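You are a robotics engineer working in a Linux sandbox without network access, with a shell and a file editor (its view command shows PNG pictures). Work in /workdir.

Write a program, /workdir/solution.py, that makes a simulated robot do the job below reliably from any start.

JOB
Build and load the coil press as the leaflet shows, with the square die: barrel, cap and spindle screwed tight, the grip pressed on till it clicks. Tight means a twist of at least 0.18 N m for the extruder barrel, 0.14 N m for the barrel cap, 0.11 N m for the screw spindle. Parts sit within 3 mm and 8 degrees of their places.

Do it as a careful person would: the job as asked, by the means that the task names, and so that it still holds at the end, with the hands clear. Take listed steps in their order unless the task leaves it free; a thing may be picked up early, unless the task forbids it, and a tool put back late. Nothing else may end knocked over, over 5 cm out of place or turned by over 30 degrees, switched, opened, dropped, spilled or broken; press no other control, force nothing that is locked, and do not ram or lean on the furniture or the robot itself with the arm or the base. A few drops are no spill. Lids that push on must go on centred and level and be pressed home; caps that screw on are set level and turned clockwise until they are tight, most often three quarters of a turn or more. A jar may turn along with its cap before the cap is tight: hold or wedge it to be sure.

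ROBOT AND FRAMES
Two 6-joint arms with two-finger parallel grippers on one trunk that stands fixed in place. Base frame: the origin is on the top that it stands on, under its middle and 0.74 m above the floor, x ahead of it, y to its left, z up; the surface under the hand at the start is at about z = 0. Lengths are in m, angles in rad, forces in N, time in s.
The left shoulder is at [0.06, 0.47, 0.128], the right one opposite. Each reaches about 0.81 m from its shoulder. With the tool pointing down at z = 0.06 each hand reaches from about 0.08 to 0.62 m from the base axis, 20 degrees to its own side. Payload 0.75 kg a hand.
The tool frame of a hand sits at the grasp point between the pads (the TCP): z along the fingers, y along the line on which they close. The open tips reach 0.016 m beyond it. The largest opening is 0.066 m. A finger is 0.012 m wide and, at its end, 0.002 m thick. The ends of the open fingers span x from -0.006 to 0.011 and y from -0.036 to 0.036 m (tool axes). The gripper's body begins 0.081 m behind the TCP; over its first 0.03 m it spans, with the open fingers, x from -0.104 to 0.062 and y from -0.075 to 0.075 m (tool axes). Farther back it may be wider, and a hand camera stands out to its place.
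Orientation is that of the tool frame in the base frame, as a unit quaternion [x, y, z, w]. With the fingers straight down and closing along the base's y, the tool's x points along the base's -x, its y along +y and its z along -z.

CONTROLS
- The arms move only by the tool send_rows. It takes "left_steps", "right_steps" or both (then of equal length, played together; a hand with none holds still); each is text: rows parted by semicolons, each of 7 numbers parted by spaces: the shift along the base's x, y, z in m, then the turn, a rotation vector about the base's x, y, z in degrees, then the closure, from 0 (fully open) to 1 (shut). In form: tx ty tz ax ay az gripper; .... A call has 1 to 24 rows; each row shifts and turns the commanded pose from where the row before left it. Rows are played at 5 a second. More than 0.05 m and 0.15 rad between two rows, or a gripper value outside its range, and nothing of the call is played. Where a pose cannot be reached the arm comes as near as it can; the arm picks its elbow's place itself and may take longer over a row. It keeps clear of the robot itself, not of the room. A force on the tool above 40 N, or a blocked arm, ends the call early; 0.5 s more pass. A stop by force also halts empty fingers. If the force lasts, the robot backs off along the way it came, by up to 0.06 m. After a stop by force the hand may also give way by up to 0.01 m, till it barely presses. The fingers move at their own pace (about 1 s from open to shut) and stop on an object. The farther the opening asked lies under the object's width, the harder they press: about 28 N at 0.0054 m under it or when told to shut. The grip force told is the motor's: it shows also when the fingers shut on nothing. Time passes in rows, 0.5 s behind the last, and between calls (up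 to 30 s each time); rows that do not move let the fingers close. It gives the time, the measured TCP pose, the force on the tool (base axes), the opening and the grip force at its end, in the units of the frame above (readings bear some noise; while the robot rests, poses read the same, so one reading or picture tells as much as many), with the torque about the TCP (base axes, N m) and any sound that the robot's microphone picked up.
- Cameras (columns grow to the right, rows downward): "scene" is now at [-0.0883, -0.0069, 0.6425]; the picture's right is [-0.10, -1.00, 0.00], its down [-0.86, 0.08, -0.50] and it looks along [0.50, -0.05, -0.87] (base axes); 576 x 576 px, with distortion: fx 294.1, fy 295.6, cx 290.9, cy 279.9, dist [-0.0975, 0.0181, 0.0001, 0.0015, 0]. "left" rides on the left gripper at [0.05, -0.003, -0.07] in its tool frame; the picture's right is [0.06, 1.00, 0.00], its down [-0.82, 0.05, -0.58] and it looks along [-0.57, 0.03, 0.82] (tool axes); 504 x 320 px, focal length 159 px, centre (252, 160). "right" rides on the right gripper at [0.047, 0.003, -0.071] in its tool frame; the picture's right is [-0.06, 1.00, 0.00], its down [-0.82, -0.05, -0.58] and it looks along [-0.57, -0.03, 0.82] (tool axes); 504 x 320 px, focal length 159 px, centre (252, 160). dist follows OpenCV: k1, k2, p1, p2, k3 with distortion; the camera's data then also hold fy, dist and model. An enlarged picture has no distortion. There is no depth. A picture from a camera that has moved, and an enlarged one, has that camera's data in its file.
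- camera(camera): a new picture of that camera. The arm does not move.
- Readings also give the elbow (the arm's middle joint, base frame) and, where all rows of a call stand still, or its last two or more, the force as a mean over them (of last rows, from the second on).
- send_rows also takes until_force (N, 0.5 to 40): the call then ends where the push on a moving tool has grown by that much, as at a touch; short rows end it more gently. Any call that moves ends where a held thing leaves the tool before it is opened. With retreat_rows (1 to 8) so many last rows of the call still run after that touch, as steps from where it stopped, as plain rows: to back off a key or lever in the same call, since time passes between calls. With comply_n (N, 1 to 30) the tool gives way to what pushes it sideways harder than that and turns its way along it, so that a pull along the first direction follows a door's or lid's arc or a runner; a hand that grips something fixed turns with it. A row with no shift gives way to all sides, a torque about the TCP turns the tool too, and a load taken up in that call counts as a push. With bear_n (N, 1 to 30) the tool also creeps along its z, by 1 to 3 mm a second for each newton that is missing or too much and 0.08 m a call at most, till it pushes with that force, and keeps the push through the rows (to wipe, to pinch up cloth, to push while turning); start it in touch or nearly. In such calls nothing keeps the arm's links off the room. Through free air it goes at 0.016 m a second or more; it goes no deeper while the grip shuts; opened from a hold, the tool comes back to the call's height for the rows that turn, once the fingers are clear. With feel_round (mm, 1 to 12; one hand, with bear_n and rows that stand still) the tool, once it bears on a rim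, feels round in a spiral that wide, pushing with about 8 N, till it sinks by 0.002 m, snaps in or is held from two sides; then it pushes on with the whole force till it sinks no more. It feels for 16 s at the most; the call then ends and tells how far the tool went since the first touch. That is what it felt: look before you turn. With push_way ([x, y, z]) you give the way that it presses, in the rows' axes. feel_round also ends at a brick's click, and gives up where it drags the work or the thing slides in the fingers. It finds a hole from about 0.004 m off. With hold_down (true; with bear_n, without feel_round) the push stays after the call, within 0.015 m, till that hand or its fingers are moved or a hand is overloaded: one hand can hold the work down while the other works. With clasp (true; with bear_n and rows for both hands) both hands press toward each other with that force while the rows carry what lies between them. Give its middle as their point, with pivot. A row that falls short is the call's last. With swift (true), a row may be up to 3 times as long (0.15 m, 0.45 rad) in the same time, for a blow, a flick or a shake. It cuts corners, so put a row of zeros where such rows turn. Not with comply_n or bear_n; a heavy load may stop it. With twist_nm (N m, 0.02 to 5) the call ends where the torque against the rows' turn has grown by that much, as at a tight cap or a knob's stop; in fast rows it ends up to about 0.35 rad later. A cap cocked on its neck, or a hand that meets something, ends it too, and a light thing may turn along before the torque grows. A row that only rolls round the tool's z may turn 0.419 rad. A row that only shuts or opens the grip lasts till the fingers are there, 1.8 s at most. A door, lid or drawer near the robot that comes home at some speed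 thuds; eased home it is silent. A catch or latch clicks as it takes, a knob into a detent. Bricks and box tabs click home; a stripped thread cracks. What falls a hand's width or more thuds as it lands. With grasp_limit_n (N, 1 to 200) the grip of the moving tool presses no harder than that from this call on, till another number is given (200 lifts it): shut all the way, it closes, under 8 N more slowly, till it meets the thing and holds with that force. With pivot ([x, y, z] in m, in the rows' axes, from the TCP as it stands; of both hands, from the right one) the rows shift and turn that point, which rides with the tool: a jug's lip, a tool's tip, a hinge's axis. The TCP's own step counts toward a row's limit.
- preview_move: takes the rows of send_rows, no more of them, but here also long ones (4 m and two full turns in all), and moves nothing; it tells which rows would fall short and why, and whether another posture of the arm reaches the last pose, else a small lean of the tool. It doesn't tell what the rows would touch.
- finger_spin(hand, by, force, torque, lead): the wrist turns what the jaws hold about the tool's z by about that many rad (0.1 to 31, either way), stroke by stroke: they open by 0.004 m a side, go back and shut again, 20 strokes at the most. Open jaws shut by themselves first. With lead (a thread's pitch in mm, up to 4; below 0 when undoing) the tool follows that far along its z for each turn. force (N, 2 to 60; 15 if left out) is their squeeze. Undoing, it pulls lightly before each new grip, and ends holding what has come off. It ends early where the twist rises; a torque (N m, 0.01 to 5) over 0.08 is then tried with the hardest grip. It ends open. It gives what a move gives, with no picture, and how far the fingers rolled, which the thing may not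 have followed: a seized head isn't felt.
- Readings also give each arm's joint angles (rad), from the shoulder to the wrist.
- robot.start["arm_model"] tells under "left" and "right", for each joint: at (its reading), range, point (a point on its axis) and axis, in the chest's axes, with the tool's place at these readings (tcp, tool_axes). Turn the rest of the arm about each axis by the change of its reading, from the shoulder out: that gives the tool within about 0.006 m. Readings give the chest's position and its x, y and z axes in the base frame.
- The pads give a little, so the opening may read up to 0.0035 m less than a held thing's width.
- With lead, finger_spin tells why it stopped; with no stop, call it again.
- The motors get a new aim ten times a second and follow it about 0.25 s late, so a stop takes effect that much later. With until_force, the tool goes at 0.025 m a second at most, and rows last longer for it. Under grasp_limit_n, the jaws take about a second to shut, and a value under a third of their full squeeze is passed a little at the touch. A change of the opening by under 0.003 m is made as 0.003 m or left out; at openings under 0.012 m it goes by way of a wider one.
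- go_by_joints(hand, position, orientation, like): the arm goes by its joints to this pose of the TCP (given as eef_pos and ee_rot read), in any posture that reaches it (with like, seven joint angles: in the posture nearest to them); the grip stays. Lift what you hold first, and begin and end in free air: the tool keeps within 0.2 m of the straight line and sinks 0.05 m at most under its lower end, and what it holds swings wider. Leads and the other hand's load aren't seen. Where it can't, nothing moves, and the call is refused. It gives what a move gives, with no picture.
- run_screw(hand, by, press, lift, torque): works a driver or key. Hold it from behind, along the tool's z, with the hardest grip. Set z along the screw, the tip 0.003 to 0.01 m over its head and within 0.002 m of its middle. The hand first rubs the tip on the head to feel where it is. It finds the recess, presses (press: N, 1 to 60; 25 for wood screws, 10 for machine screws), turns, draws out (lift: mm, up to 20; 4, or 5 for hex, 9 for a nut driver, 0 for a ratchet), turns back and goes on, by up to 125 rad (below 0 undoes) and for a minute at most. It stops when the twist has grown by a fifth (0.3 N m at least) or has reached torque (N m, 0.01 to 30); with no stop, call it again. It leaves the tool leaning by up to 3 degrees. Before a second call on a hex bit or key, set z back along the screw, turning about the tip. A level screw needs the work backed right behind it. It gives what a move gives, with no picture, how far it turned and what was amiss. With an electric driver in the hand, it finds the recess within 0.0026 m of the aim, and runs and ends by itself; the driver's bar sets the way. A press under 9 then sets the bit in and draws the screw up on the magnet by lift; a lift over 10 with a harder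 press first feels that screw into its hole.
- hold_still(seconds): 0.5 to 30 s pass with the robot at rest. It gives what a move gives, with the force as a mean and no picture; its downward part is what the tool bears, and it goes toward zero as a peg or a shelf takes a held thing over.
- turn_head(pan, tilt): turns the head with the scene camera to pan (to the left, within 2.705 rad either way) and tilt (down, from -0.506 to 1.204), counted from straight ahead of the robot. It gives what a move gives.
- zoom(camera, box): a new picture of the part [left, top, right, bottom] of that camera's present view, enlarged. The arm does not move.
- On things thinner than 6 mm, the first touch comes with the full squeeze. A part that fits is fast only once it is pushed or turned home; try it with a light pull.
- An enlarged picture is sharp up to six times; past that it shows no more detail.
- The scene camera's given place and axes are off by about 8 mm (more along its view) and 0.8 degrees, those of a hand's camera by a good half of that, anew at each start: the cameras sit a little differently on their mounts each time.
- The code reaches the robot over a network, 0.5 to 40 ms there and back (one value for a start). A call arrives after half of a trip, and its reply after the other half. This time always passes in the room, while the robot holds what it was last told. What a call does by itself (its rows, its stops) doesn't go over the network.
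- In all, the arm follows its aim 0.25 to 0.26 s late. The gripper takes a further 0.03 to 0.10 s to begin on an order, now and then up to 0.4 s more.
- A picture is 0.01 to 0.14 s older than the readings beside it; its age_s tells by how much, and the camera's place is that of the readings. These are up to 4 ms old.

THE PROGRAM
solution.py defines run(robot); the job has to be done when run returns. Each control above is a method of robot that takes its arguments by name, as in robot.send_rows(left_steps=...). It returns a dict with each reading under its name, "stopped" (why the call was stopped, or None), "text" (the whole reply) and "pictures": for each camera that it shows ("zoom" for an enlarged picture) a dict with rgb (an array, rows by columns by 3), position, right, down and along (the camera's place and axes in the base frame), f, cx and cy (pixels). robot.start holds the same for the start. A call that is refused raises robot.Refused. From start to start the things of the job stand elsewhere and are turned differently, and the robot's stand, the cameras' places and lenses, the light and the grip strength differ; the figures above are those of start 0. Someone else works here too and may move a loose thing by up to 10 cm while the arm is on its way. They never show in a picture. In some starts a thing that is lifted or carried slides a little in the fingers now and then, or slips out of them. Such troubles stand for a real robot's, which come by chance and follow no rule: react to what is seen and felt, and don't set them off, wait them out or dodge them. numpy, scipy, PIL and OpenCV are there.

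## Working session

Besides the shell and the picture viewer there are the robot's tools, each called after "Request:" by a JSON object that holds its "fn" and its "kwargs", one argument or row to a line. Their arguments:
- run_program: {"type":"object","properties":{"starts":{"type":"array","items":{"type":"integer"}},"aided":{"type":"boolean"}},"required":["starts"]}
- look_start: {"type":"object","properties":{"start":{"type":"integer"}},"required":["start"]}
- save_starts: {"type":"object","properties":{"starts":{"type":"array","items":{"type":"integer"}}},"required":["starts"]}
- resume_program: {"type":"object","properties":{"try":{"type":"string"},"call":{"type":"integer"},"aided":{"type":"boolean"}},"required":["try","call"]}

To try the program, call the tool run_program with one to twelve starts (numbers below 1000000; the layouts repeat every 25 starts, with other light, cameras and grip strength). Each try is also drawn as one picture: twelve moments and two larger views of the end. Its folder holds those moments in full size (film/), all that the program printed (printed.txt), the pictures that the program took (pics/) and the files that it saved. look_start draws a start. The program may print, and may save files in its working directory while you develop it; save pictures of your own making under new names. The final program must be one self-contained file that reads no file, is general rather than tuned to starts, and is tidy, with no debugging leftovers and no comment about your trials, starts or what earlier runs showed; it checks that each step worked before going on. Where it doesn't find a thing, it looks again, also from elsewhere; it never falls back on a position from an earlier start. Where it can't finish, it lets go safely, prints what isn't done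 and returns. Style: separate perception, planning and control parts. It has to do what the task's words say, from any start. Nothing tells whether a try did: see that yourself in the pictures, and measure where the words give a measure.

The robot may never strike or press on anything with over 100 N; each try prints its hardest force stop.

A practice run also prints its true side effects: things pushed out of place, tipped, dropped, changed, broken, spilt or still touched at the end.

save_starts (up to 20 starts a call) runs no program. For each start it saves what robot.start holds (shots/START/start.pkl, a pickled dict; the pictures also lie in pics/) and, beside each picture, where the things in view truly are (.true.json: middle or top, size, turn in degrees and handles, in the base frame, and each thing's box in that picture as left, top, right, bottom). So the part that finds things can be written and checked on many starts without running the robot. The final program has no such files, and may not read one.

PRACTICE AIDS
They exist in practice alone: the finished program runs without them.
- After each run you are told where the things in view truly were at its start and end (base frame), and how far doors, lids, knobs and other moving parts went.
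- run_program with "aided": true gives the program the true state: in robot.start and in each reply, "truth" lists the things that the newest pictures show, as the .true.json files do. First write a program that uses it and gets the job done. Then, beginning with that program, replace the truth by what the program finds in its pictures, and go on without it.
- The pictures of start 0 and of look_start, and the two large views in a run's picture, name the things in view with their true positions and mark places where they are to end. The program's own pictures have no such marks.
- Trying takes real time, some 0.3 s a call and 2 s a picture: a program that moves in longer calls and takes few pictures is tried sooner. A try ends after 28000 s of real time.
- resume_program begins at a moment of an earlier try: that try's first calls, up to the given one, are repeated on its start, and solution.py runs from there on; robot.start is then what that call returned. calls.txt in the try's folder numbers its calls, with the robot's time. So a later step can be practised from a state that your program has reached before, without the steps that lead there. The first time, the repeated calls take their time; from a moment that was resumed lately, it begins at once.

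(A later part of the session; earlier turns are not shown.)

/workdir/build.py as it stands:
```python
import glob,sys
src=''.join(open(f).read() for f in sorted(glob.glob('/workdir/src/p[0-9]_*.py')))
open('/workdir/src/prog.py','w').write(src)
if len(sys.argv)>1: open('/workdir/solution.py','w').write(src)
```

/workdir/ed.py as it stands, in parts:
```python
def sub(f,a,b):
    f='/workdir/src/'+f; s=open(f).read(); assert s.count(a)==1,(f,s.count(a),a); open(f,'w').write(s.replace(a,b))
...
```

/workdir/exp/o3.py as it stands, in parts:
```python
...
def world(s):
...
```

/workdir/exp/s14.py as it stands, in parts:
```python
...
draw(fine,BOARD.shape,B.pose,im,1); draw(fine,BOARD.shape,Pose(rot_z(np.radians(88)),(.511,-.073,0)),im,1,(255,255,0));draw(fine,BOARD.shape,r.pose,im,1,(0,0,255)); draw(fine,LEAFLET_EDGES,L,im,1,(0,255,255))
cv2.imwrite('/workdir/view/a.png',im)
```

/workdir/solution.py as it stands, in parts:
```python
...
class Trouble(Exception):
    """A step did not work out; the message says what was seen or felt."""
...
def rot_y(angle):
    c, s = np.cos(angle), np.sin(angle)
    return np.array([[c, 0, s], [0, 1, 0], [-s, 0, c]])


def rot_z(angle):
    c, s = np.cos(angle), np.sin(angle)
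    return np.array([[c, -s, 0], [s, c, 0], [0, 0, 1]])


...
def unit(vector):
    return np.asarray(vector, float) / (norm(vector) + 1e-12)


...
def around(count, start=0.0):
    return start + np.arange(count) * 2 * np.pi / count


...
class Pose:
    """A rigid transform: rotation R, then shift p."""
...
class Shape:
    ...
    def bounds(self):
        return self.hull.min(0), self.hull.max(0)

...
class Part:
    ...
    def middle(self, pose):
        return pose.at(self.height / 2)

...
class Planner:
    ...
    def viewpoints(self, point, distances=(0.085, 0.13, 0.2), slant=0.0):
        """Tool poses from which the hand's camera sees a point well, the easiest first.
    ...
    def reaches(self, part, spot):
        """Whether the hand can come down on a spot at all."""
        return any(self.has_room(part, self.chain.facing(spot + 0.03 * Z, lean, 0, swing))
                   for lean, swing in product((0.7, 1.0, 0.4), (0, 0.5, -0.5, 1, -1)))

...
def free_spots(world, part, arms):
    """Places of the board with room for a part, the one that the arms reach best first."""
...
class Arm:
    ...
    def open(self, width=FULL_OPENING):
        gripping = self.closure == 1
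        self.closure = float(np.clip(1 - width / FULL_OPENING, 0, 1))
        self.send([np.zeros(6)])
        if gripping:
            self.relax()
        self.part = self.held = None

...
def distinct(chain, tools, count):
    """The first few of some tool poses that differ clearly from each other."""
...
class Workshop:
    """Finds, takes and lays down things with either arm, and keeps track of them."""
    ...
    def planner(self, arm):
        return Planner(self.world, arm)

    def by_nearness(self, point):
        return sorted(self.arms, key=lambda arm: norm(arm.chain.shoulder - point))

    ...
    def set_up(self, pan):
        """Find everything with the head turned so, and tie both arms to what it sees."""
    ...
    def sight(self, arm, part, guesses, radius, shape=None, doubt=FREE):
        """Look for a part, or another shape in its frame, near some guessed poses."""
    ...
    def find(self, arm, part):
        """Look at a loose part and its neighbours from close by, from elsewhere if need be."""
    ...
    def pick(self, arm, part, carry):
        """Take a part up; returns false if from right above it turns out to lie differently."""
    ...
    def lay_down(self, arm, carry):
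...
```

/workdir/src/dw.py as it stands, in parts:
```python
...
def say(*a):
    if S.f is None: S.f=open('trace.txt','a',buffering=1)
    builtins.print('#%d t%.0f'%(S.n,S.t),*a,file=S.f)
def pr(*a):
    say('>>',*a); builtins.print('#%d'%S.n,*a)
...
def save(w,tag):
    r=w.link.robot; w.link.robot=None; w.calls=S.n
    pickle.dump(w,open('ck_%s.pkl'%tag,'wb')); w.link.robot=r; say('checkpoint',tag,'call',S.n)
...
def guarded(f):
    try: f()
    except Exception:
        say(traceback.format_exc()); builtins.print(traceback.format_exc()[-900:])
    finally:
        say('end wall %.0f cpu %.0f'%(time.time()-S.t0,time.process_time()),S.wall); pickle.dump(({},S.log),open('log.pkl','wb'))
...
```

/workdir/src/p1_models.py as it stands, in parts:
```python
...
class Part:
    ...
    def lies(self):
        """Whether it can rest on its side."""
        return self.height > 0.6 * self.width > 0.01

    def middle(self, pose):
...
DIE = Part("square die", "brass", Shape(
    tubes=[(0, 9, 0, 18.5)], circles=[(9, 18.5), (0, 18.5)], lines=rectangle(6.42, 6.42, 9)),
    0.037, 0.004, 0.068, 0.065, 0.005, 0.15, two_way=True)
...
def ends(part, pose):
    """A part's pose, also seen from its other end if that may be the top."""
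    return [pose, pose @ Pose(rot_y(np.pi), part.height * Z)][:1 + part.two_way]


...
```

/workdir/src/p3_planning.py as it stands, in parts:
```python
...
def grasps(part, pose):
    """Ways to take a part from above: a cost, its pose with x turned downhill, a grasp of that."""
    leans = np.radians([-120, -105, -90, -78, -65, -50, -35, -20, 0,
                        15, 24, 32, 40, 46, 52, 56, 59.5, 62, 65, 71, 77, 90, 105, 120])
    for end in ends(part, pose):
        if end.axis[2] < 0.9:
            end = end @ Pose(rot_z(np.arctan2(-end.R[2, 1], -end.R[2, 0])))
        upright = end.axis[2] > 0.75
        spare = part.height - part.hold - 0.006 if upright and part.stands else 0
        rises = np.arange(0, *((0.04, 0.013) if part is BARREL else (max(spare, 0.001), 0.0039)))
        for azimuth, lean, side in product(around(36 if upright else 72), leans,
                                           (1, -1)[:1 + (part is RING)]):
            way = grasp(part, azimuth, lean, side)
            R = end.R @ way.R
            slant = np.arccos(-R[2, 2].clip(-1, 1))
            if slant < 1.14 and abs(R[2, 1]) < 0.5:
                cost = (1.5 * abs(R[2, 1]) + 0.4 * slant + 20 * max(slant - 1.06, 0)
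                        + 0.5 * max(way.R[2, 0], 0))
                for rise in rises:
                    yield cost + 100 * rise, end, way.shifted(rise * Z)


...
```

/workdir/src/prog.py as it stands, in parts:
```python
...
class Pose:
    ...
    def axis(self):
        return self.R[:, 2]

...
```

```bash
cd /workdir && cat src/p4_control.py; cat mk.sh; cat src/dw.py
```

```text
# ======================================================================================
# Control
# ======================================================================================

FULL_OPENING = 0.066
STIFFNESS = np.array([43, 140, 200, 78, 37, 10.4])      # of the joints, N m per rad


class Link:
    """Passes calls to the robot and keeps the newest readings."""

    def __init__(self, robot):
        self.robot, self.now = robot, robot.start

    def __call__(self, control, **arguments):
        try:
            reply = getattr(self.robot, control)(**arguments)
        except self.robot.Refused as refusal:
            raise Trouble(f"the robot refused: {refusal}") from refusal
        if "left_eef_pos" in reply:
            self.now = reply
        return reply


class Arm:
    """One arm with its camera. Its poses are corrected for the joints' zero errors."""

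    def __init__(self, link, hand):
        self.link, self.hand = link, hand
        self.chain = Chain(link.now, hand)
        self.offsets = np.zeros(6)      # true joint angles minus their readings
        self.shift = np.zeros(3)        # from the frame of its readings to the working frame
        self.slack = np.zeros(6)        # where each command stands in its dead band
        self.closure = 0.0
        self.parked = False
        self.lens = link.now["pictures"][hand]
        given = self.read_pose.inv @ camera_pose(self.lens)
        self.mount = find_mount(View(self.lens, given), self.opening)
        self.cast = np.zeros(2)         # of its camera's colours
        self.part, self.held = None, None       # what it holds, and where in the tool frame

    def read(self, name):
        return self.link.now[f"{self.hand}_{name}"]

    @property
    def read_pose(self):
        return Pose(Rotation.from_quat(self.read("ee_rot")).as_matrix(), self.read("eef_pos"))

    @property
    def q(self):
        return self.chain.inverse(self.read_pose.shifted(self.shift)) + self.offsets

    @property
    def pose(self):
        return self.chain.forward(self.q)

    @property
    def eye(self):
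        return self.pose(self.mount.p)

    @property
    def opening(self):
        return self.read("opening")

    @property
    def load(self):
        """The pose of what it holds."""
        return self.pose @ self.held

    def rebase(self, shift):
        self.shift = self.shift + shift
        self.chain.shoulder = self.chain.shoulder + shift

    def spheres(self):
        load = self.held(self.part.shape.hull) if self.part else ()
        return hand_spheres(self.opening, load)

    def carrying(self, target, tool):
        """The tool pose nearest to a given one that puts the load's foot and axis on a target."""
        load = tool @ self.held
        R = turn_onto(load.axis, target.axis)
        if self.part is DIE:
            R = rot_z(wrap(target.yaw - Pose(R @ load.R).yaw, np.pi / 2)) @ R
        return tool.turned(R, load.p).shifted(target.p - load.p)

    def send(self, steps, **options):
        """Play rows of shift and turn; returns why they were stopped, if they were."""
        for first in range(0, len(steps), 24):
            rows = [" ".join(f"{v:.6f}" for v in (*step[:3], *np.degrees(step[3:]), self.closure))
                    for step in steps[first:first + 24]]
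            reply = self.link("send_rows", **{f"{self.hand}_steps": ";".join(rows)}, **options)
            if reply["stopped"]:
                self.relax()
                return reply["stopped"]
        return None

    def relax(self):
        """Note that the robot has put the command onto the measured pose."""
        droop, play = self.chain.dead_band(self.q)
        self.slack = np.clip(-droop, -play, play)

    def follow(self, path, force=None, rest=1, **options):
        """Go through joint postures, one a row, taking up the dead bands on the way.

        With a force, the tool is taken to be in touch, and bears on the work that hard.
        """
        start = last = self.q
        droop, play = self.chain.dead_band(start)
        aims, side = [start + droop + self.slack], np.clip(self.slack / play, -1, 1)
        for q in path:
            droop, play = self.chain.dead_band(q)
            moving = np.abs(q - last) > 0.25 * np.sqrt(play * 0.002)
            side, last = np.where(moving, np.sign(q - last), side), np.where(moving, q, last)
            bend = 0 if force is None else force @ self.chain.jacobian(q, PINCH)[:3] / STIFFNESS
            aims.append(last + droop + side * play + bend)
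        poses = [self.chain.forward(aim - self.offsets) for aim in aims]
        steps = []
        for a, b in zip(poses, poses[1:]):
            step = np.r_[b.p - a.p, rotvec(b.R @ a.R.T)]
            count = 1 + int(max(norm(step[:3]) / 0.048, norm(step[3:]) / 0.145))
            steps += [step / count] * count
        stopped = self.send(steps + [np.zeros(6)] * rest, **options)
        if not stopped:
            self.slack = aims[-1] - droop - self.q
        if not stopped and force is None:
            moved = (np.abs(self.q - start) > 0.004) & (np.abs(side) == 1)
            self.slack = np.where(moved, side * play, np.clip(self.slack, -play, play))
        return stopped

    def line(self, goal, step=0.012, **options):
        """Go straight to a pose, by about step a row."""
        start = self.pose
        span = max(norm(goal.p - start.p), 0.15 * norm(rotvec(goal.R @ start.R.T)))
        count = 1 + int(span / step)
        path = [self.chain.inverse(start.toward(goal, (i + 1) / count)) for i in range(count)]
        return self.follow(path, **options)

    def swing(self, start, centre, angle, sink=0.0, **options):
        """Turn from a pose about the vertical through a point, sinking by so much."""
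        shares = np.linspace(0, 1, 2 + int(abs(angle) / 0.125))[1:]
        poses = [start.turned(rot_z(s * angle), centre).shifted(-s * sink * Z) for s in shares]
        return self.follow([self.chain.inverse(pose) for pose in poses], **options)

    def settle(self, goal, point=PINCH, aside=0.0005, height=0.0015, tilt=0.02, tries=8):
        """Correct until a point of the tool frame is in its place within these tolerances.

        Joints that would have to cross their dead band first are spared where others will do.
        """
        weights, stalled = 1 / np.array([aside, aside, height, tilt, tilt, tilt]), []
        for _ in range(tries):
            q, pose, play = self.q, self.pose, self.chain.dead_band(self.q)[1]
            miss = weights * np.r_[goal(point) - pose(point), rotvec(goal.R @ pose.R.T)]
            slopes = weights[:, None] * self.chain.jacobian(q, point)

            def correction(free):
                used = slopes * free
                damping = np.diag(0.02 * (slopes ** 2).sum(0))
                step = np.linalg.solve(used.T @ used + damping, used.T @ miss)
                doubt = 0.12 * (np.abs(np.sign(step) * play - self.slack) + np.abs(step) + play / 4)
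                return norm(np.r_[slopes @ step - miss, (slopes * doubt * free).ravel()]), step

            _, step = min(map(correction, product((0, 1), repeat=6)), key=lambda c: c[0])
            if norm(miss) < 1 or not step.any() or self.follow([q + step]):
                break
            if norm(slopes @ (self.q - q)) > 0.25 * norm(slopes @ step):
                stalled = []
            elif np.abs(sum(stalled := [*stalled, step])).max() > 0.012:    # it is blocked
                self.slack = self.slack + sum(stalled)
                break

    def travel(self, postures):
        """Go by the joints through some postures, easing in and out."""
        corners = np.array([self.q, *postures])
        marks = np.r_[0, np.cumsum([joint_span(a, b) + 1e-9 for a, b in zip(corners, corners[1:])])]
        share = np.linspace(0, 1, 3 + int(marks[-1] / 0.08))[1:]
        along = marks[-1] * (share - 0.12 * np.sin(2 * np.pi * share))
        return self.follow(np.column_stack([np.interp(along, marks, q) for q in corners.T]))

    def open(self, width=FULL_OPENING):
        gripping = self.closure == 1
        self.closure = float(np.clip(1 - width / FULL_OPENING, 0, 1))
        self.send([np.zeros(6)])
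        if gripping:
            self.relax()
        self.part = self.held = None

    def shut(self, squeeze):
        self.closure = 1.0
        self.send([np.zeros(6)], grasp_limit_n=squeeze)

    def bear_down(self):
        """Press straight down ever harder, then ease off; returns whether something clicked."""
        goal = self.pose.shifted(-0.002 * Z)
        for force in (10, 18, 24, 29, 34):
            stopped = self.line(goal, force=-force * Z, rest=3)
            clicked = any(sound in self.link.now["text"] for sound in ("snap", "click"))
            if clicked or stopped:
                break
        self.line(self.pose, force=0 * Z)
        return clicked

    def outlook(self, tool):
        """The geometry of the hand's whole view at a tool pose."""
        return View(self.lens, tool @ self.mount)

    def mask(self, view, tool, load=True):
        """Hide the fingers in a view, and what they hold."""
        for side in (1, -1):
            view.hide(tool(finger_points(self.opening, side)), 2)
        if load and self.part:
            view.hide_body(self.part.shape, tool @ self.held)
        return view

    def look(self, points=None, margin=0.0, load=True):
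        """A new view from the hand, enlarged on some points."""
        view = take_view(self.link, self.hand, self.outlook(self.pose), points, margin)
        view.chroma[..., :2] -= self.cast
        return self.mask(view, self.pose, load)


def take_view(link, camera, whole, points, margin):
    """A new picture of a camera whose whole view is given, enlarged to show some points."""
    share, centre = 1.0, whole.size / 2
    if points is not None:
        pixels = whole.project(points)
        extent = np.ptp(pixels, axis=0) + 2 * margin / max(whole.pixel_size(points.mean(0)), 1e-4)
        share = np.clip((extent / whole.size).max(), 1 / 5.5, 1)
        centre = (pixels.min(0) + pixels.max(0)) / 2
    half = whole.size * share / 2
    centre = np.clip(centre, half, whole.size - half)
    box = [float(v) for v in (*(centre - half), *(centre + half))]
    return View(link("zoom", camera=camera, box=box)["pictures"]["zoom"], whole.pose)
#!/bin/bash
# mk.sh            -> dev wrapper for a full run;  mk.sh RUN TAG [upto] -> resume wrapper
cd /workdir; python build.py
if [ -z "$1" ]; then
printf "import sys; sys.path.insert(0,'/workdir/src')\nimport dw\ndef run(robot): dw.full(robot)\n" > solution.py
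else
d=$(ls -d /workdir/runs/$1* | head -1)
printf "import sys; sys.path.insert(0,'/workdir/src')\nimport dw\ndef run(robot): dw.resume(robot,'$d/ck_$2.pkl',${3:-9})\n" > solution.py
basename $d; grep "checkpoint $2 " $d/trace.txt
fi
"""Practice wrapper round prog: traces to a file, crops, checkpoints."""
from dv import *
import prog, copyreg, traceback, builtins
S=type('S',(),dict(n=0,crops=0,shop=None,truth={},wall={},t=0.,t0=time.time(),f=None,log=[]))
def say(*a):
    if S.f is None: S.f=open('trace.txt','a',buffering=1)
    builtins.print('#%d t%.0f'%(S.n,S.t),*a,file=S.f)
def pr(*a):
    say('>>',*a); builtins.print('#%d'%S.n,*a)
prog.print=pr
def tdict(r):
    t=r.get('truth')
    if t is None: return {}
    return {x['name']:x for x in (t['things'] if isinstance(t,dict) else t)}
_call=Link.__call__
def call(s,control,**k):
    w=time.time()
    try: r=_call(s,control,**k)
    finally: S.n+=1
    S.wall[control]=S.wall.get(control,np.zeros(3))+[1,time.time()-w,sum(v.count(';')+1 for a,v in k.items() if 'steps' in a)]
    S.t=r.get('t',S.t); S.truth.update(tdict(r)); S.fresh=tdict(r)
    S.log.append((control,k,{a:b for a,b in r.items() if a not in('pictures','truth')}))
    if r.get('stopped'): say('STOP',r['stopped'][:110])
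    if control=='send_rows':
        h=[l for l in r['text'].split('\n') if 'heard' in l or 'short' in l]
        if h: say('TEXT',h)
    return r
Link.__call__=call
STATIC={**{p.name:p for p in vars(prog).values() if isinstance(p,Part)},**{'rails '+k.name:p for k,p in RAILS.items()}}
def getpart(n): return STATIC[n]
def mkpart(d): return Part(**d)
def redpart(p):
    for k,v in STATIC.items():
        if v is p: return getpart,(k,)
    return mkpart,(dict(vars(p)),)
copyreg.pickle(Part,redpart)
def save(w,tag):
    r=w.link.robot; w.link.robot=None; w.calls=S.n
    pickle.dump(w,open('ck_%s.pkl'%tag,'wb')); w.link.robot=r; say('checkpoint',tag,'call',S.n)
def fix(w):
    h=w.cloths.shape; h.bounds[1][2]=.065; h.give=getattr(h,'give',.004); w.laid_down=getattr(w,"laid_down",[]); w.world.mishaps=getattr(w.world,"mishaps",[]); [setattr(a,"cast",getattr(a,"cast",np.zeros(2))) for a in w.arms]
def load(robot,path):
    w=pickle.load(open(path,'rb')); w.link.robot=robot; S.n=w.calls; S.shop=w; fix(w); return w
def trace(cls,name,f,before=None):
    o=getattr(cls,name)
    def g(s,*a,**k):
        if before: before(s,*a,**k)
        t=time.process_time(); r=o(s,*a,**k)
        if f: f(s,r,time.process_time()-t,*a,**k)
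        return r
    setattr(cls,name,g)
def mm(p): return '[%s]'%' '.join('%.1f'%(1000*v) for v in p)
def pp(P): return mm(P.p)+'(%.2f %.2f %.2f)'%tuple(P.axis)
def tr(name):
    t=getattr(S,'fresh',{}).get(name)
    if not t: return ''
    s=S.truth.get('extruder stand'); 
    rel=np.array(t['centre'])-[*s['centre'][:2],s['foot_top_z'][0]] if s and 'foot_top_z' in s else np.array(t['centre'])
    return 'TRUE mid-stand %s y%.0f t%.0f'%(mm(rel),t['yaw'],t['tilt'])
def keep(im,txt):
    os.makedirs('c',exist_ok=True)
    if im.shape[1]<504: im=cv2.copyMakeBorder(im,0,0,0,504-im.shape[1],0)
    cv2.putText(im,'%d #%d %s'%(S.crops,S.n,txt),(3,13),0,0.45,(0,255,255),1,cv2.LINE_AA); cv2.imwrite('c/%03d.jpg'%S.crops,im); S.crops+=1
_look=Arm.look
def look(s,*a,**k):
    S.view=_look(s,*a,**k); return S.view
Arm.look=look
def on_sight(s,r,t,arm,part,guesses,radius,shape=None,doubt=None):
    v=S.view; shape=shape or part.shape
    os.makedirs('v',exist_ok=True)
    pickle.dump(dict(jpg=cv2.imencode('.png',v.rgb)[1],f=v.f,centre=v.centre,pose=v.pose,free=np.packbits(v.free),part=part,guesses=guesses,radius=radius,shape=shape,doubt=doubt,result=r),open('v/%03d.pkl'%S.crops,'wb'))
    st=s.world.places[STAND]
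    say(' c%d'%S.crops,arm.hand[0],part.name[-12:],pp(r.pose),'e%.2f c%.2f s%.2f'%(r.edges,r.colour,r.score),'d',mm(part.middle(r.pose)-part.middle(guesses[0])),'%.1fs'%t,
        *(('mid-stand',mm(part.middle(r.pose)-st.p),tr(part.name)) if tr(part.name) else ()))
    keep(draw(v,shape,r.pose,k=320/v.rgb.shape[0]),'%s e%.2f c%.2f s%.2f'%(part.name,r.edges,r.colour,r.score))
trace(Workshop,'sight',on_sight)
def on_survey(s,r,t):
    for p,P in s.world.places.items():
        if p.name not in('cloths','camera mast','rails'): say('  place',p.name,pp(P),'yaw %.0f'%np.degrees(P.yaw))
    say('survey %.1fs'%t); v=S.table; im=v.rgb[:,:,::-1].copy(); im[v.free==0]=im[v.free==0]*.7
    for p,P in s.world.places.items():
        if p in ORDER+BYSTANDERS+[STAND,BOARD]: draw(v,p.shape,P,im,1)
    cv2.imwrite('survey%d.jpg'%S.n,im)
trace(Workshop,'survey',on_survey)
_over=prog.overhead
def over(*a,**k):
    S.table=_over(*a,**k); return S.table
prog.overhead=over
trace(Workshop,'calibrate',lambda s,r,t,arm: say('calibrated',arm.hand,np.degrees(arm.offsets),mm(arm.shift)))
trace(Workshop,'pick',lambda s,r,t,arm,part,c: say('picked held',pp(arm.held),'op',arm.opening) if r else say('lies otherwise'),
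      lambda s,arm,part,c: say('PICK',arm.hand[0],part.name,'cost %.1f lean %.0f tool'%(c.cost,np.degrees(np.arcsin(-c.grasp.R[2,0]))),np.round((c.source@c.grasp).axis,2),'->',pp(c.target)))
trace(Workshop,'check_load',lambda s,r,t,arm: say('held',pp(arm.held),'op',arm.opening))
trace(Workshop,'lay_down',None,lambda s,arm,c: say('LAY',arm.hand[0],arm.part.name,pp(c.target)))
trace(Workshop,'search',None,lambda s,part: say('SEARCH',part.name))
trace(Workshop,'set_up',lambda s,r,t,pan: save(s,'setup'))
trace(Arm,'shut',lambda s,r,t,n: say('shut',n,'op %.1f F %.0f'%(s.opening*1000,s.read('finger_force'))) if not S.quiet else 0)
S.quiet=False
def on_follow(s,r,t,path,*a,**k):
    if S.lead and s.part:
        st=S.shop.world.places[STAND]; say('    foot',mm(s.load.p-st.p),'aim',mm((s.chain.forward(path[-1])@s.held).p-st.p),'tilt %.2f'%angle_between(s.load.axis,Z),'F',np.round(s.read('wrist_force')).astype(int))
S.lead=False
trace(Arm,'follow',on_follow)
def on_lead(s,r,t,arm,part,level,trim): say('led in',r,mm(arm.load.p-s.stand.p),'tilt %.2f'%angle_between(arm.load.axis,Z),'F',np.round(arm.read('wrist_force')),'op %.1f'%(arm.opening*1000))
trace(Job,'lead_in',on_lead,lambda s,arm,part,level,trim: say('LEAD',arm.hand[0],part.name,'lean %.0f'%np.degrees(angle_between(level.axis,-Z)),'stretch %.2f'%arm.chain.stretch(level),mm(trim)))
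trace(Job,'lead_in',lambda *a: setattr(S,'lead',False),lambda *a: setattr(S,'lead',True))
trace(Job,'hook_on',lambda s,r,t,arm,level,trim: on_lead(s,r,t,arm,RING,level,trim),lambda s,arm,level,trim: say('HOOK',arm.hand[0],'lean %.0f'%np.degrees(angle_between(level.axis,-Z)),'ahead',np.round(unit((level(PINCH)-level(arm.held.p))*[1,1,0]),2),mm(trim)))
trace(Job,'hook_on',lambda *a: setattr(S,'lead',False),lambda *a: setattr(S,'lead',True))
trace(Workshop,'calibrate_by',lambda s,r,t,arm,part,ch: say('by',part.name,r))
trace(Job,'inspect',lambda s,r,t,arm,part,*a,**k: say('  on press',pp(r.pose),'yaw %.0f'%np.degrees(r.pose.yaw)))
def b_stroke(*a): S.quiet=True
def on_stroke(s,r,t,arm,part,start,angle,vig):
    S.quiet=False; L=S.log[-3][2]
    say('stroke %.0f deg v%d Mz %.2f'%(np.degrees(angle),vig,L[arm.hand+'_moment'][2]),'op %.1f F%.0f'%(L[arm.hand+'_opening']*1000,L[arm.hand+'_finger_force']),'TWIST' if r else '')
trace(Job,'stroke',on_stroke,b_stroke)
trace(Arm,'bear_down',lambda s,r,t: setattr(S,'lead',False),lambda s: setattr(S,'lead',True))
trace(Job,'install',None,lambda s,part: (save(s.shop,str(ORDER.index(part))),say('=====',part.name,'wall %.0f'%(time.time()-S.t0))))
trace(Planner,'delivery',lambda s,r,t,part,src: say('  delivery',s.arm.hand[0],'cost %.1f %.1fs'%(r.cost,t)) if not S.quiet else 0)
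_f=prog.ferrying
def ferry2(*a):
    t=time.process_time(); S.quiet=True; r=_f(*a); S.quiet=False; say('  ferry',a[2].hand,'%.1f s cost %.1f'%(time.process_time()-t,r.cost)); return r
prog.ferrying=ferry2
trace(Workshop,'__init__',lambda s,r,t,robot: setattr(S,'shop',s))
def guarded(f):
    try: f()
    except Exception:
        say(traceback.format_exc()); builtins.print(traceback.format_exc()[-900:])
    finally:
        say('end wall %.0f cpu %.0f'%(time.time()-S.t0,time.process_time()),S.wall); pickle.dump(({},S.log),open('log.pkl','wb'))
def full(robot): guarded(lambda: prog.run(robot))
def resume(robot,path,upto=9):
    def go():
        w=load(robot,path); keep_all=list(ORDER); job=Job(w)
        try:
            for part in ORDER[len(w.world.built):upto]:
                job.install(part); w.world.built.append(part); w.world.move_press(job.stand); pr('The',part.name,'is in place.')
        except Trouble as e: pr('Stopped',e)
        save(w,'end')
        if upto==9: retreat(w)
    guarded(go)
```

```bash
cd /workdir && ls runs/064_start1001/pics | tail -330 | grep png | tr '\n' ' '; cat > /tmp/m.py <<'E'
import cv2,sys,numpy as np,glob
run=sys.argv[1]
ims=[]
for i in sys.argv[2:]:
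    f=glob.glob(f'/workdir/runs/{run}/pics/{int(i):03d}_*.png')[0]
    im=cv2.imread(f); k=min(504/im.shape[1],320/im.shape[0]); im=cv2.resize(im,None,fx=k,fy=k,interpolation=cv2.INTER_AREA)
    c=np.zeros((320,504,3),np.uint8); c[:im.shape[0],:im.shape[1]]=im
    cv2.putText(c,i,(3,15),0,0.5,(0,255,255),1); ims.append(c)
while len(ims)%3: ims.append(ims[0]*0)
cv2.imwrite('/workdir/view/a.png',np.vstack([np.hstack(ims[i:i+3]) for i in range(0,len(ims),3)]))
E
cp /tmp/m.py /workdir/pm.py; cat /tmp/b0.txt
```

```text
341_zoom.png 353_zoom.png 360_zoom.png 364_zoom.png 371_zoom.png 373_zoom.png 375_zoom.png 380_zoom.png 387_zoom.png 393_zoom.png 397_zoom.png 402_zoom.png 404_zoom.png 415_zoom.png 419_zoom.png 424_zoom.png 426_zoom.png 428_zoom.png 434_zoom.png 441_zoom.png 447_zoom.png 451_zoom.png 456_zoom.png 458_zoom.png 468_zoom.png 473_zoom.png 478_zoom.png 480_zoom.png 482_zoom.png 487_zoom.png 493_zoom.png 500_zoom.png 504_zoom.png 516_zoom.png 519_zoom.png 530_zoom.png 533_zoom.png 539_zoom.png 542_zoom.png 544_zoom.png 552_zoom.png 559_zoom.png 579_zoom.png 601_zoom.png 623_zoom.png 634_zoom.png 642_zoom.png 646_zoom.png 652_zoom.png 655_zoom.png 665_zoom.png 670_zoom.png 678_zoom.png 683_zoom.png 684_zoom.png 685_zoom.png 686_zoom.png 687_zoom.png 688_zoom.png 692_zoom.png 698_zoom.png 710_zoom.png 714_zoom.png 716_zoom.png 722_zoom.png 729_zoom.png 755_zoom.png 778_zoom.png 791_zoom.png 803_zoom.png 815_zoom.png 823_zoom.png 824_zoom.png 825_zoom.png 826_zoom.png 829_zoom.png 834_zoom.png 836_zoom.png 847_zoom.png 848_zoom.png 849_zoom.png 850_zoom.png 853_zoom.png 860_zoom.png 865_zoom.png 866_zoom.png 867_zoom.png 868_zoom.png 869_zoom.png 870_zoom.png 873_zoom.png 875_zoom.png 877_zoom.png 880_zoom.png 881_zoom.png 882_zoom.png 886_zoom.png 887_zoom.png 888_zoom.png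 891_zoom.png 892_zoom.png 893_zoom.png 894_zoom.png 895_zoom.png 896_zoom.png 899_zoom.png 901_zoom.png 903_zoom.png 906_zoom.png 907_zoom.png 908_zoom.png 912_zoom.png 913_zoom.png 914_zoom.png 918_zoom.png 919_zoom.png 920_zoom.png 921_zoom.png 922_zoom.png 923_zoom.png 926_zoom.png 928_zoom.png 931_zoom.png 935_zoom.png 936_zoom.png 937_zoom.png 940_zoom.png 941_zoom.png 942_zoom.png 945_zoom.png 946_zoom.png 947_zoom.png 948_zoom.png 949_zoom.png 950_zoom.png 952_zoom.png 954_zoom.png 956_zoom.png 959_zoom.png 960_zoom.png 961_zoom.png 964_zoom.png 965_zoom.png 966_zoom.png 969_zoom.png 970_zoom.png 971_zoom.png 972_zoom.png 973_zoom.png 974_zoom.png 977_zoom.png 979_zoom.png 981_zoom.png 984_zoom.png 985_zoom.png 986_zoom.png 989_zoom.png 990_zoom.png 991_zoom.png 994_zoom.png 995_zoom.png 996_zoom.png 997_zoom.png 998_zoom.png 999_zoom.png /053 167 B 510 -77 z-3 s0.52 stand e0.64 -52 -65 L -267 41 89 15s
/053 177 B 497 -82 z8 s0.54 stand e0.65 26 -5 L -265 43 92 18s
/053 179 B 522 -77 z-4 s0.57 stand e0.61 21 0 L -294 -25 92 18s
```

```bash
cd /workdir && python pm.py 064_start1001 847 860 865 868 880 881 886 887 906 907 912 935
```

```text
(no output)
```

View /workdir/view/a.png

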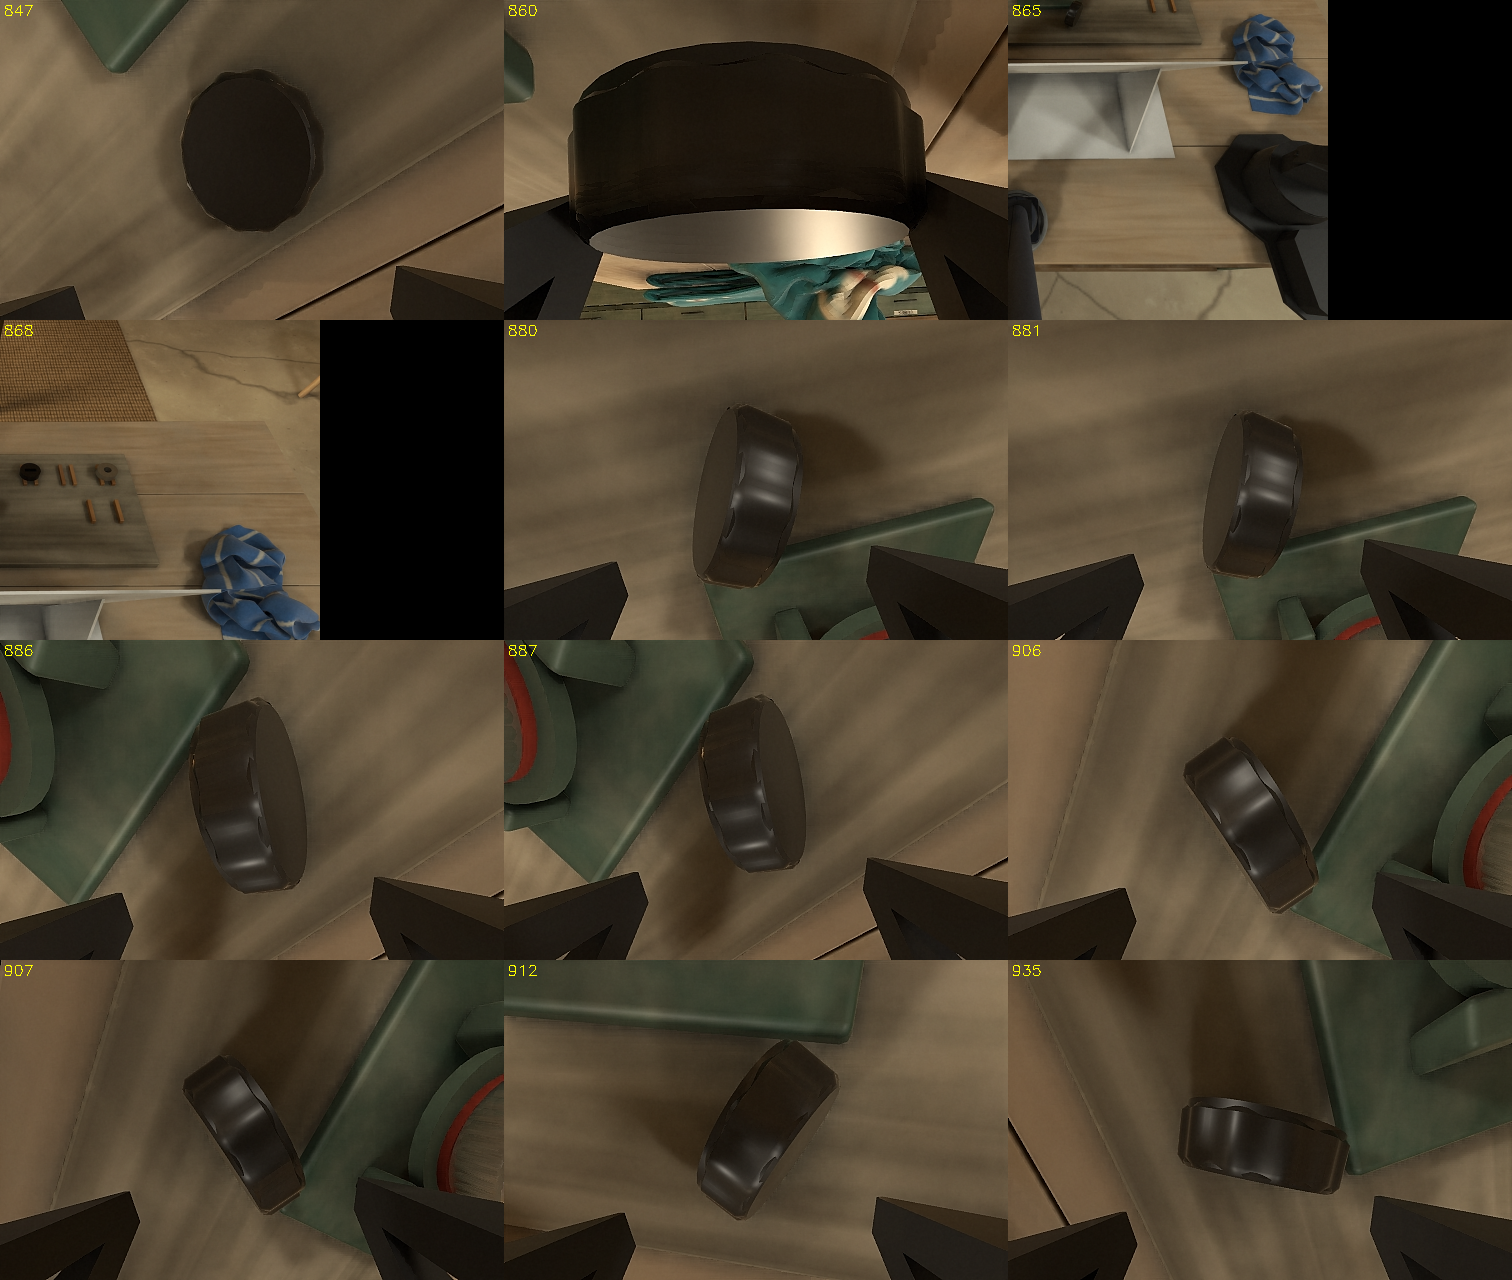

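```bash
cd /workdir && python pm.py 064_start1001 940 959 964 984 989 $(ls runs/064_start1001/pics | grep -E '^1[0-9]{3}.*png' | cut -d_ -f1 | sort -n | awk 'NR%16==3' | head -7 | tr '\n' ' ')
```

```text
(no output)
```

View /workdir/view/a.png

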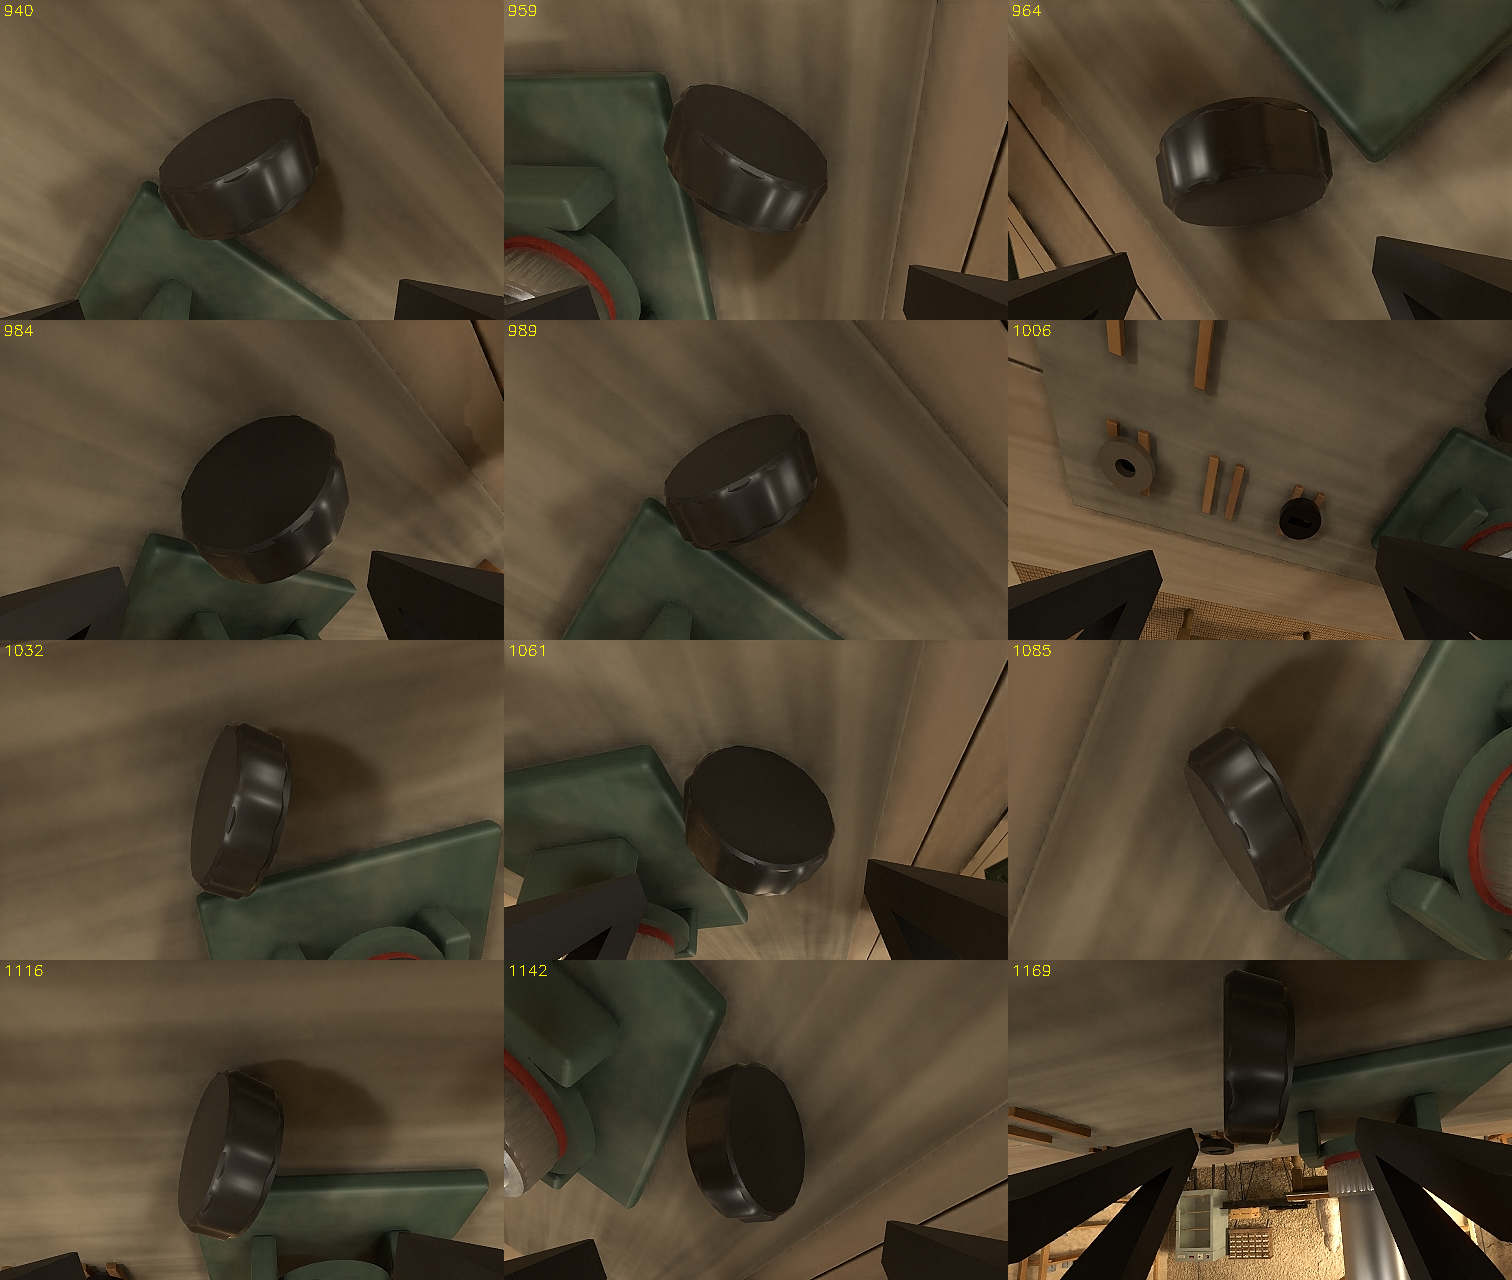

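```bash
cd /workdir && cat > /tmp/e.py <<'E'
from ed import *
sub('p1_models.py','''        return self.height > 0.6 * self.width > 0.01
''','''        return self.hold > 0 and self.height > 0.008
''')
sub('p3_planning.py','''    leans = np.radians([-120, -105, -90, -78, -65, -50, -35, -20, 0,
                        15, 24, 32, 40, 46, 52, 56, 59.5, 62, 65, 71, 77, 90, 105, 120])
    for end in ends(part, pose):
        if end.axis[2] < 0.9:
''','''    leans = np.radians([-142, -131, -120, -105, -90, -78, -65, -50, -35, -20, 0, 15, 24, 32, 40, 46,
                        52, 56, 59.5, 62, 65, 71, 77, 90, 105, 120, 131, 142])
    for end in ends(part, pose):
        if abs(end.axis[2]) < 0.9 and part is not DIE:
''')
E
PYTHONPATH=. python /tmp/e.py; cat src/dv.py | head -40; cat exp/s10.py; cat /tmp/b0.txt
```

```text
"""Practice helpers."""
import pickle,glob,json,time,sys,os
from prog import *
np.set_printoptions(precision=2, suppress=True, linewidth=200)
def draw(v,shape,pose,im=None,k=1.5,col=(0,255,0)):
    if im is None: im=cv2.resize(v.rgb[:,:,::-1],None,fx=k,fy=k,interpolation=cv2.INTER_CUBIC)
    _,U,_=edges_in_picture(v,shape,pose,4)
    for u,s in zip(U,v.shows(U)):
        if np.abs(u).max()<5000: cv2.circle(im,tuple(int(x) for x in ((u+.5)*k-.5)*16),11,col if s else (255,0,255),-1,cv2.LINE_AA,4)
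    return im
def crop(v,shape,pose,size=380,txt=''):
    u=v.project(pose(shape.hull)); c=(u.max(0)+u.min(0))/2; k=float(np.clip(size/(np.ptp(u,axis=0).max()*1.25),0.7,5))
    im=draw(v,shape,pose,k=k); im=cv2.getRectSubPix(im,(size,size),tuple(float(x) for x in np.clip(c*k,0,np.array(im.shape[1::-1])-1)))
    cv2.putText(im,txt,(3,13),0,0.42,(0,255,255),1,cv2.LINE_AA); return im
def mont(ims,nc,f='view/a.png'):
    ims=list(ims)
    while len(ims)%nc: ims.append(ims[0]*0)
    cv2.imwrite('/workdir/'+f,np.vstack([np.hstack(ims[i:i+nc]) for i in range(0,len(ims),nc)]))
def dims(views,poses,make,prm,free,colour=None):
    """Fit shape dimensions and poses together."""
    from scipy.optimize import least_squares
    prm=dict(prm); mk=lambda x:make(type('o',(),{**prm,**dict(zip(free,x))})); x=np.array([prm[k] for k in free],float); K=len(x)
    for sig in (4,3,3,2,2,1.5,1.5,1.2,1.2):
        A=np.zeros((K+6*len(views),)*2); b=np.zeros(len(A)); sh=mk(x)
        for i,(v,P) in enumerate(zip(views,poses)):
            W,u,n=edges_in_picture(v,sh,P,3); d,w=v.nearest_edges(u,n,sig); w=w*v.shows(u)/(1+(d/(.5*sig))**2)
            z=(W-v.pose.p)@v.pose.R; G=np.c_[n,-(n*z[:,:2]).sum(1)/z[:,2]]*v.f/z[:,2:]@v.pose.R.T
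            L=P.inv(W); r=np.hypot(L[:,0],L[:,1]); J=np.zeros((len(W),len(A)))
            for j in range(K):
                s2=mk(x+np.eye(K)[j]); dL=np.zeros_like(L)
                for (z0,r0),(z1,r1) in zip(sh.circles,s2.circles):
                    m=(abs(L[:,2]-z0)<1e-6)&(abs(r-r0)<1e-6); dL[m]=np.c_[L[m,:2]*(r1/r0-1),np.full(m.sum(),z1-z0)]
                for (z0,z1,r0),(_,_,r1) in zip(sh.flanks,s2.flanks):
                    m=(L[:,2]>z0+1e-6)&(L[:,2]<z1-1e-6)&(abs(r-r0)<1e-6); dL[m,:2]=L[m,:2]*(r1/r0-1)
                J[:,j]=(G*(dL@P.R.T)).sum(1)
            J[:,K+6*i:K+6*i+6]=np.c_[G,np.cross(W-P.p,G)]; A+=J.T@(J*w[:,None]); b+=J.T@(w*d)
        s=np.linalg.solve(A+np.diag([3.]*K+([1e4]*3+[1e2]*3)*len(views)),b); x=x+s[:K]
        poses=[Pose(rot(s[K+6*i+3:K+6*i+6])@P.R,P.p+s[K+6*i:K+6*i+3]) for i,P in enumerate(poses)]
    return {k:round(float(a),2) for k,a in zip(free,x)},mk(x),poses
import sys; sys.path.insert(0,'/workdir/src')
from off import *
def one(run,i,verbose):
    v,d=getview(run,i); part=d['part']
    if d['radius']!=0.03 or part.lies or part not in ORDER or len(d['guesses'])<9: return
    mid=part.middle(d['guesses'][0]); t=time.process_time()
    col=part.colour if d['shape'] is part.shape or d['shape'].screen is None else None
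    o=locate(v,d['shape'],col,d['guesses'],0.03,d['doubt']); t1=time.process_time()
    r=locate(v,d['shape'],col,attitudes(part,mid,True),0.03,d['doubt']); t2=time.process_time()
    diff=norm(part.middle(r.pose)-part.middle(o.pose))>0.002 or abs(r.score-o.score)>0.03
    if verbose or diff: print(run,i,part.name,'old e%.2f s%.2f'%(o.edges,o.score),pp(o.pose),'new e%.2f s%.2f'%(r.edges,r.score),pp(r.pose),'%.1f %.1fs'%(t1-t,t2-t1),flush=True)
    return 1
if sys.argv[1]=='a':
    for i in range(19,46): one('063_start407',i,True)
else:
    n=0
    for rd in sorted(sum((glob.glob('/workdir/runs/%s*'%a) for a in sys.argv[1:]),[])):
        run=os.path.basename(rd)
        for f in sorted(glob.glob(rd+'/v/*.pkl')):
            n+=one(run,int(f[-7:-4]),False) or 0
    print(n)
/053 167 B 510 -77 z-3 s0.52 stand e0.64 -52 -65 L -267 41 89 15s
/053 177 B 497 -82 z8 s0.54 stand e0.65 26 -5 L -265 43 92 18s
/053 179 B 522 -77 z-4 s0.57 stand e0.61 21 0 L -294 -25 92 18s
/053 180 B 511 -66 z9 s0.45 stand e0.55 31 39 L -278 -1 90 19s
/053 181 B 513 -70 z-6 s0.69 stand e0.63 20 -2 L -299 41 79 16s
/053 182 B 517 -75 z7 s0.47 stand e0.60 23 3 L -302 -2 90 17s
/053 184 B 512 -72 z9 s0.66 stand e0.66 20 -0 L -288 10 89 15s
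/053 185 B 499 -81 z4 s0.46 stand e0.53 -33 -29 L -306 -46 103 15s
/053 188 B 161 -36 z45 s0.48 stand e0.34 -58 -7 L 272 69 -85 17s
/053 190 B 514 -81 z-5 s0.71 stand e0.50 96 223 L -286 -8 88 19s
/053 194 B 520 -79 z7 s0.56 stand e0.60 8 25 L -306 8 100 20s
```

```bash
cd /workdir && cat > src/flip.py <<'E'
"""Practice: put the cap and the grip on edge or upside down, look at them."""
from dw import *
def rests(part,spot,how):
    if how=='edge':
        level=Pose(rot_y(np.pi/2),(-part.height/2,0,part.shape.bounds[1][0]))
        return [Pose(rot_z(y),spot)@level for y in around(12)]
    return [Pose(rot_z(y),spot)@Pose(rot_y(np.pi),part.height*Z) for y in around(18)]
def move(shop,part,how,skip=0):
    w=shop.world; arm=shop.by_nearness(w.places[part].p)[0]
    old=w.places[part]
    for _ in range(3):
        shop.find(arm,part); new=w.places[part]
        if new.axis@old.axis<0: w.places[part]=new@Pose(rot_y(np.pi),part.height*Z)
        pl=shop.planner(arm)
        spots=[s for s in free_spots(w,part,[arm]) if pl.reaches(part,s)][skip:skip+3]
        carry=pl.carry(part,w.places[part],lambda way:[r for s in spots for r in rests(part,s,how)])
        say('flip carry',carry.cost)
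        if carry.cost==np.inf: raise Trouble('no carry')
        if shop.pick(arm,part,carry): break
    shop.lay_down(arm,carry); shop.laid_down=[]
    return arm
def looks(shop,arm,part,n):
    pose=shop.world.places[part]; mid=part.middle(pose); arm.open()
    tools=[t for t in shop.planner(arm).viewpoints(mid) if unit(t(arm.mount.p)-mid)@pose.axis<-0.4]
    for t in distinct(arm.chain,tools,n):
        shop.go(arm,t); shop.sight(arm,part,[pose],0.02)
def go(robot,plan,build=False):
    def f():
        shop=Workshop(robot); shop.set_up(0)
        for part,steps in plan:
            for how in steps:
                try:
                    arm=move(shop,part,how); looks(shop,arm,part,3)
                except Trouble as e: pr('flip trouble',e)
        save(shop,'flipped')
    guarded(f)
E
python build.py; printf "import sys; sys.path.insert(0,'/workdir/src')\nimport flip\nfrom prog import CAP,GRIP\ndef run(robot): flip.go(robot,[(GRIP,['edge','down']),(CAP,['edge','down'])])\n" > solution.py
```

```text
(no output)
```

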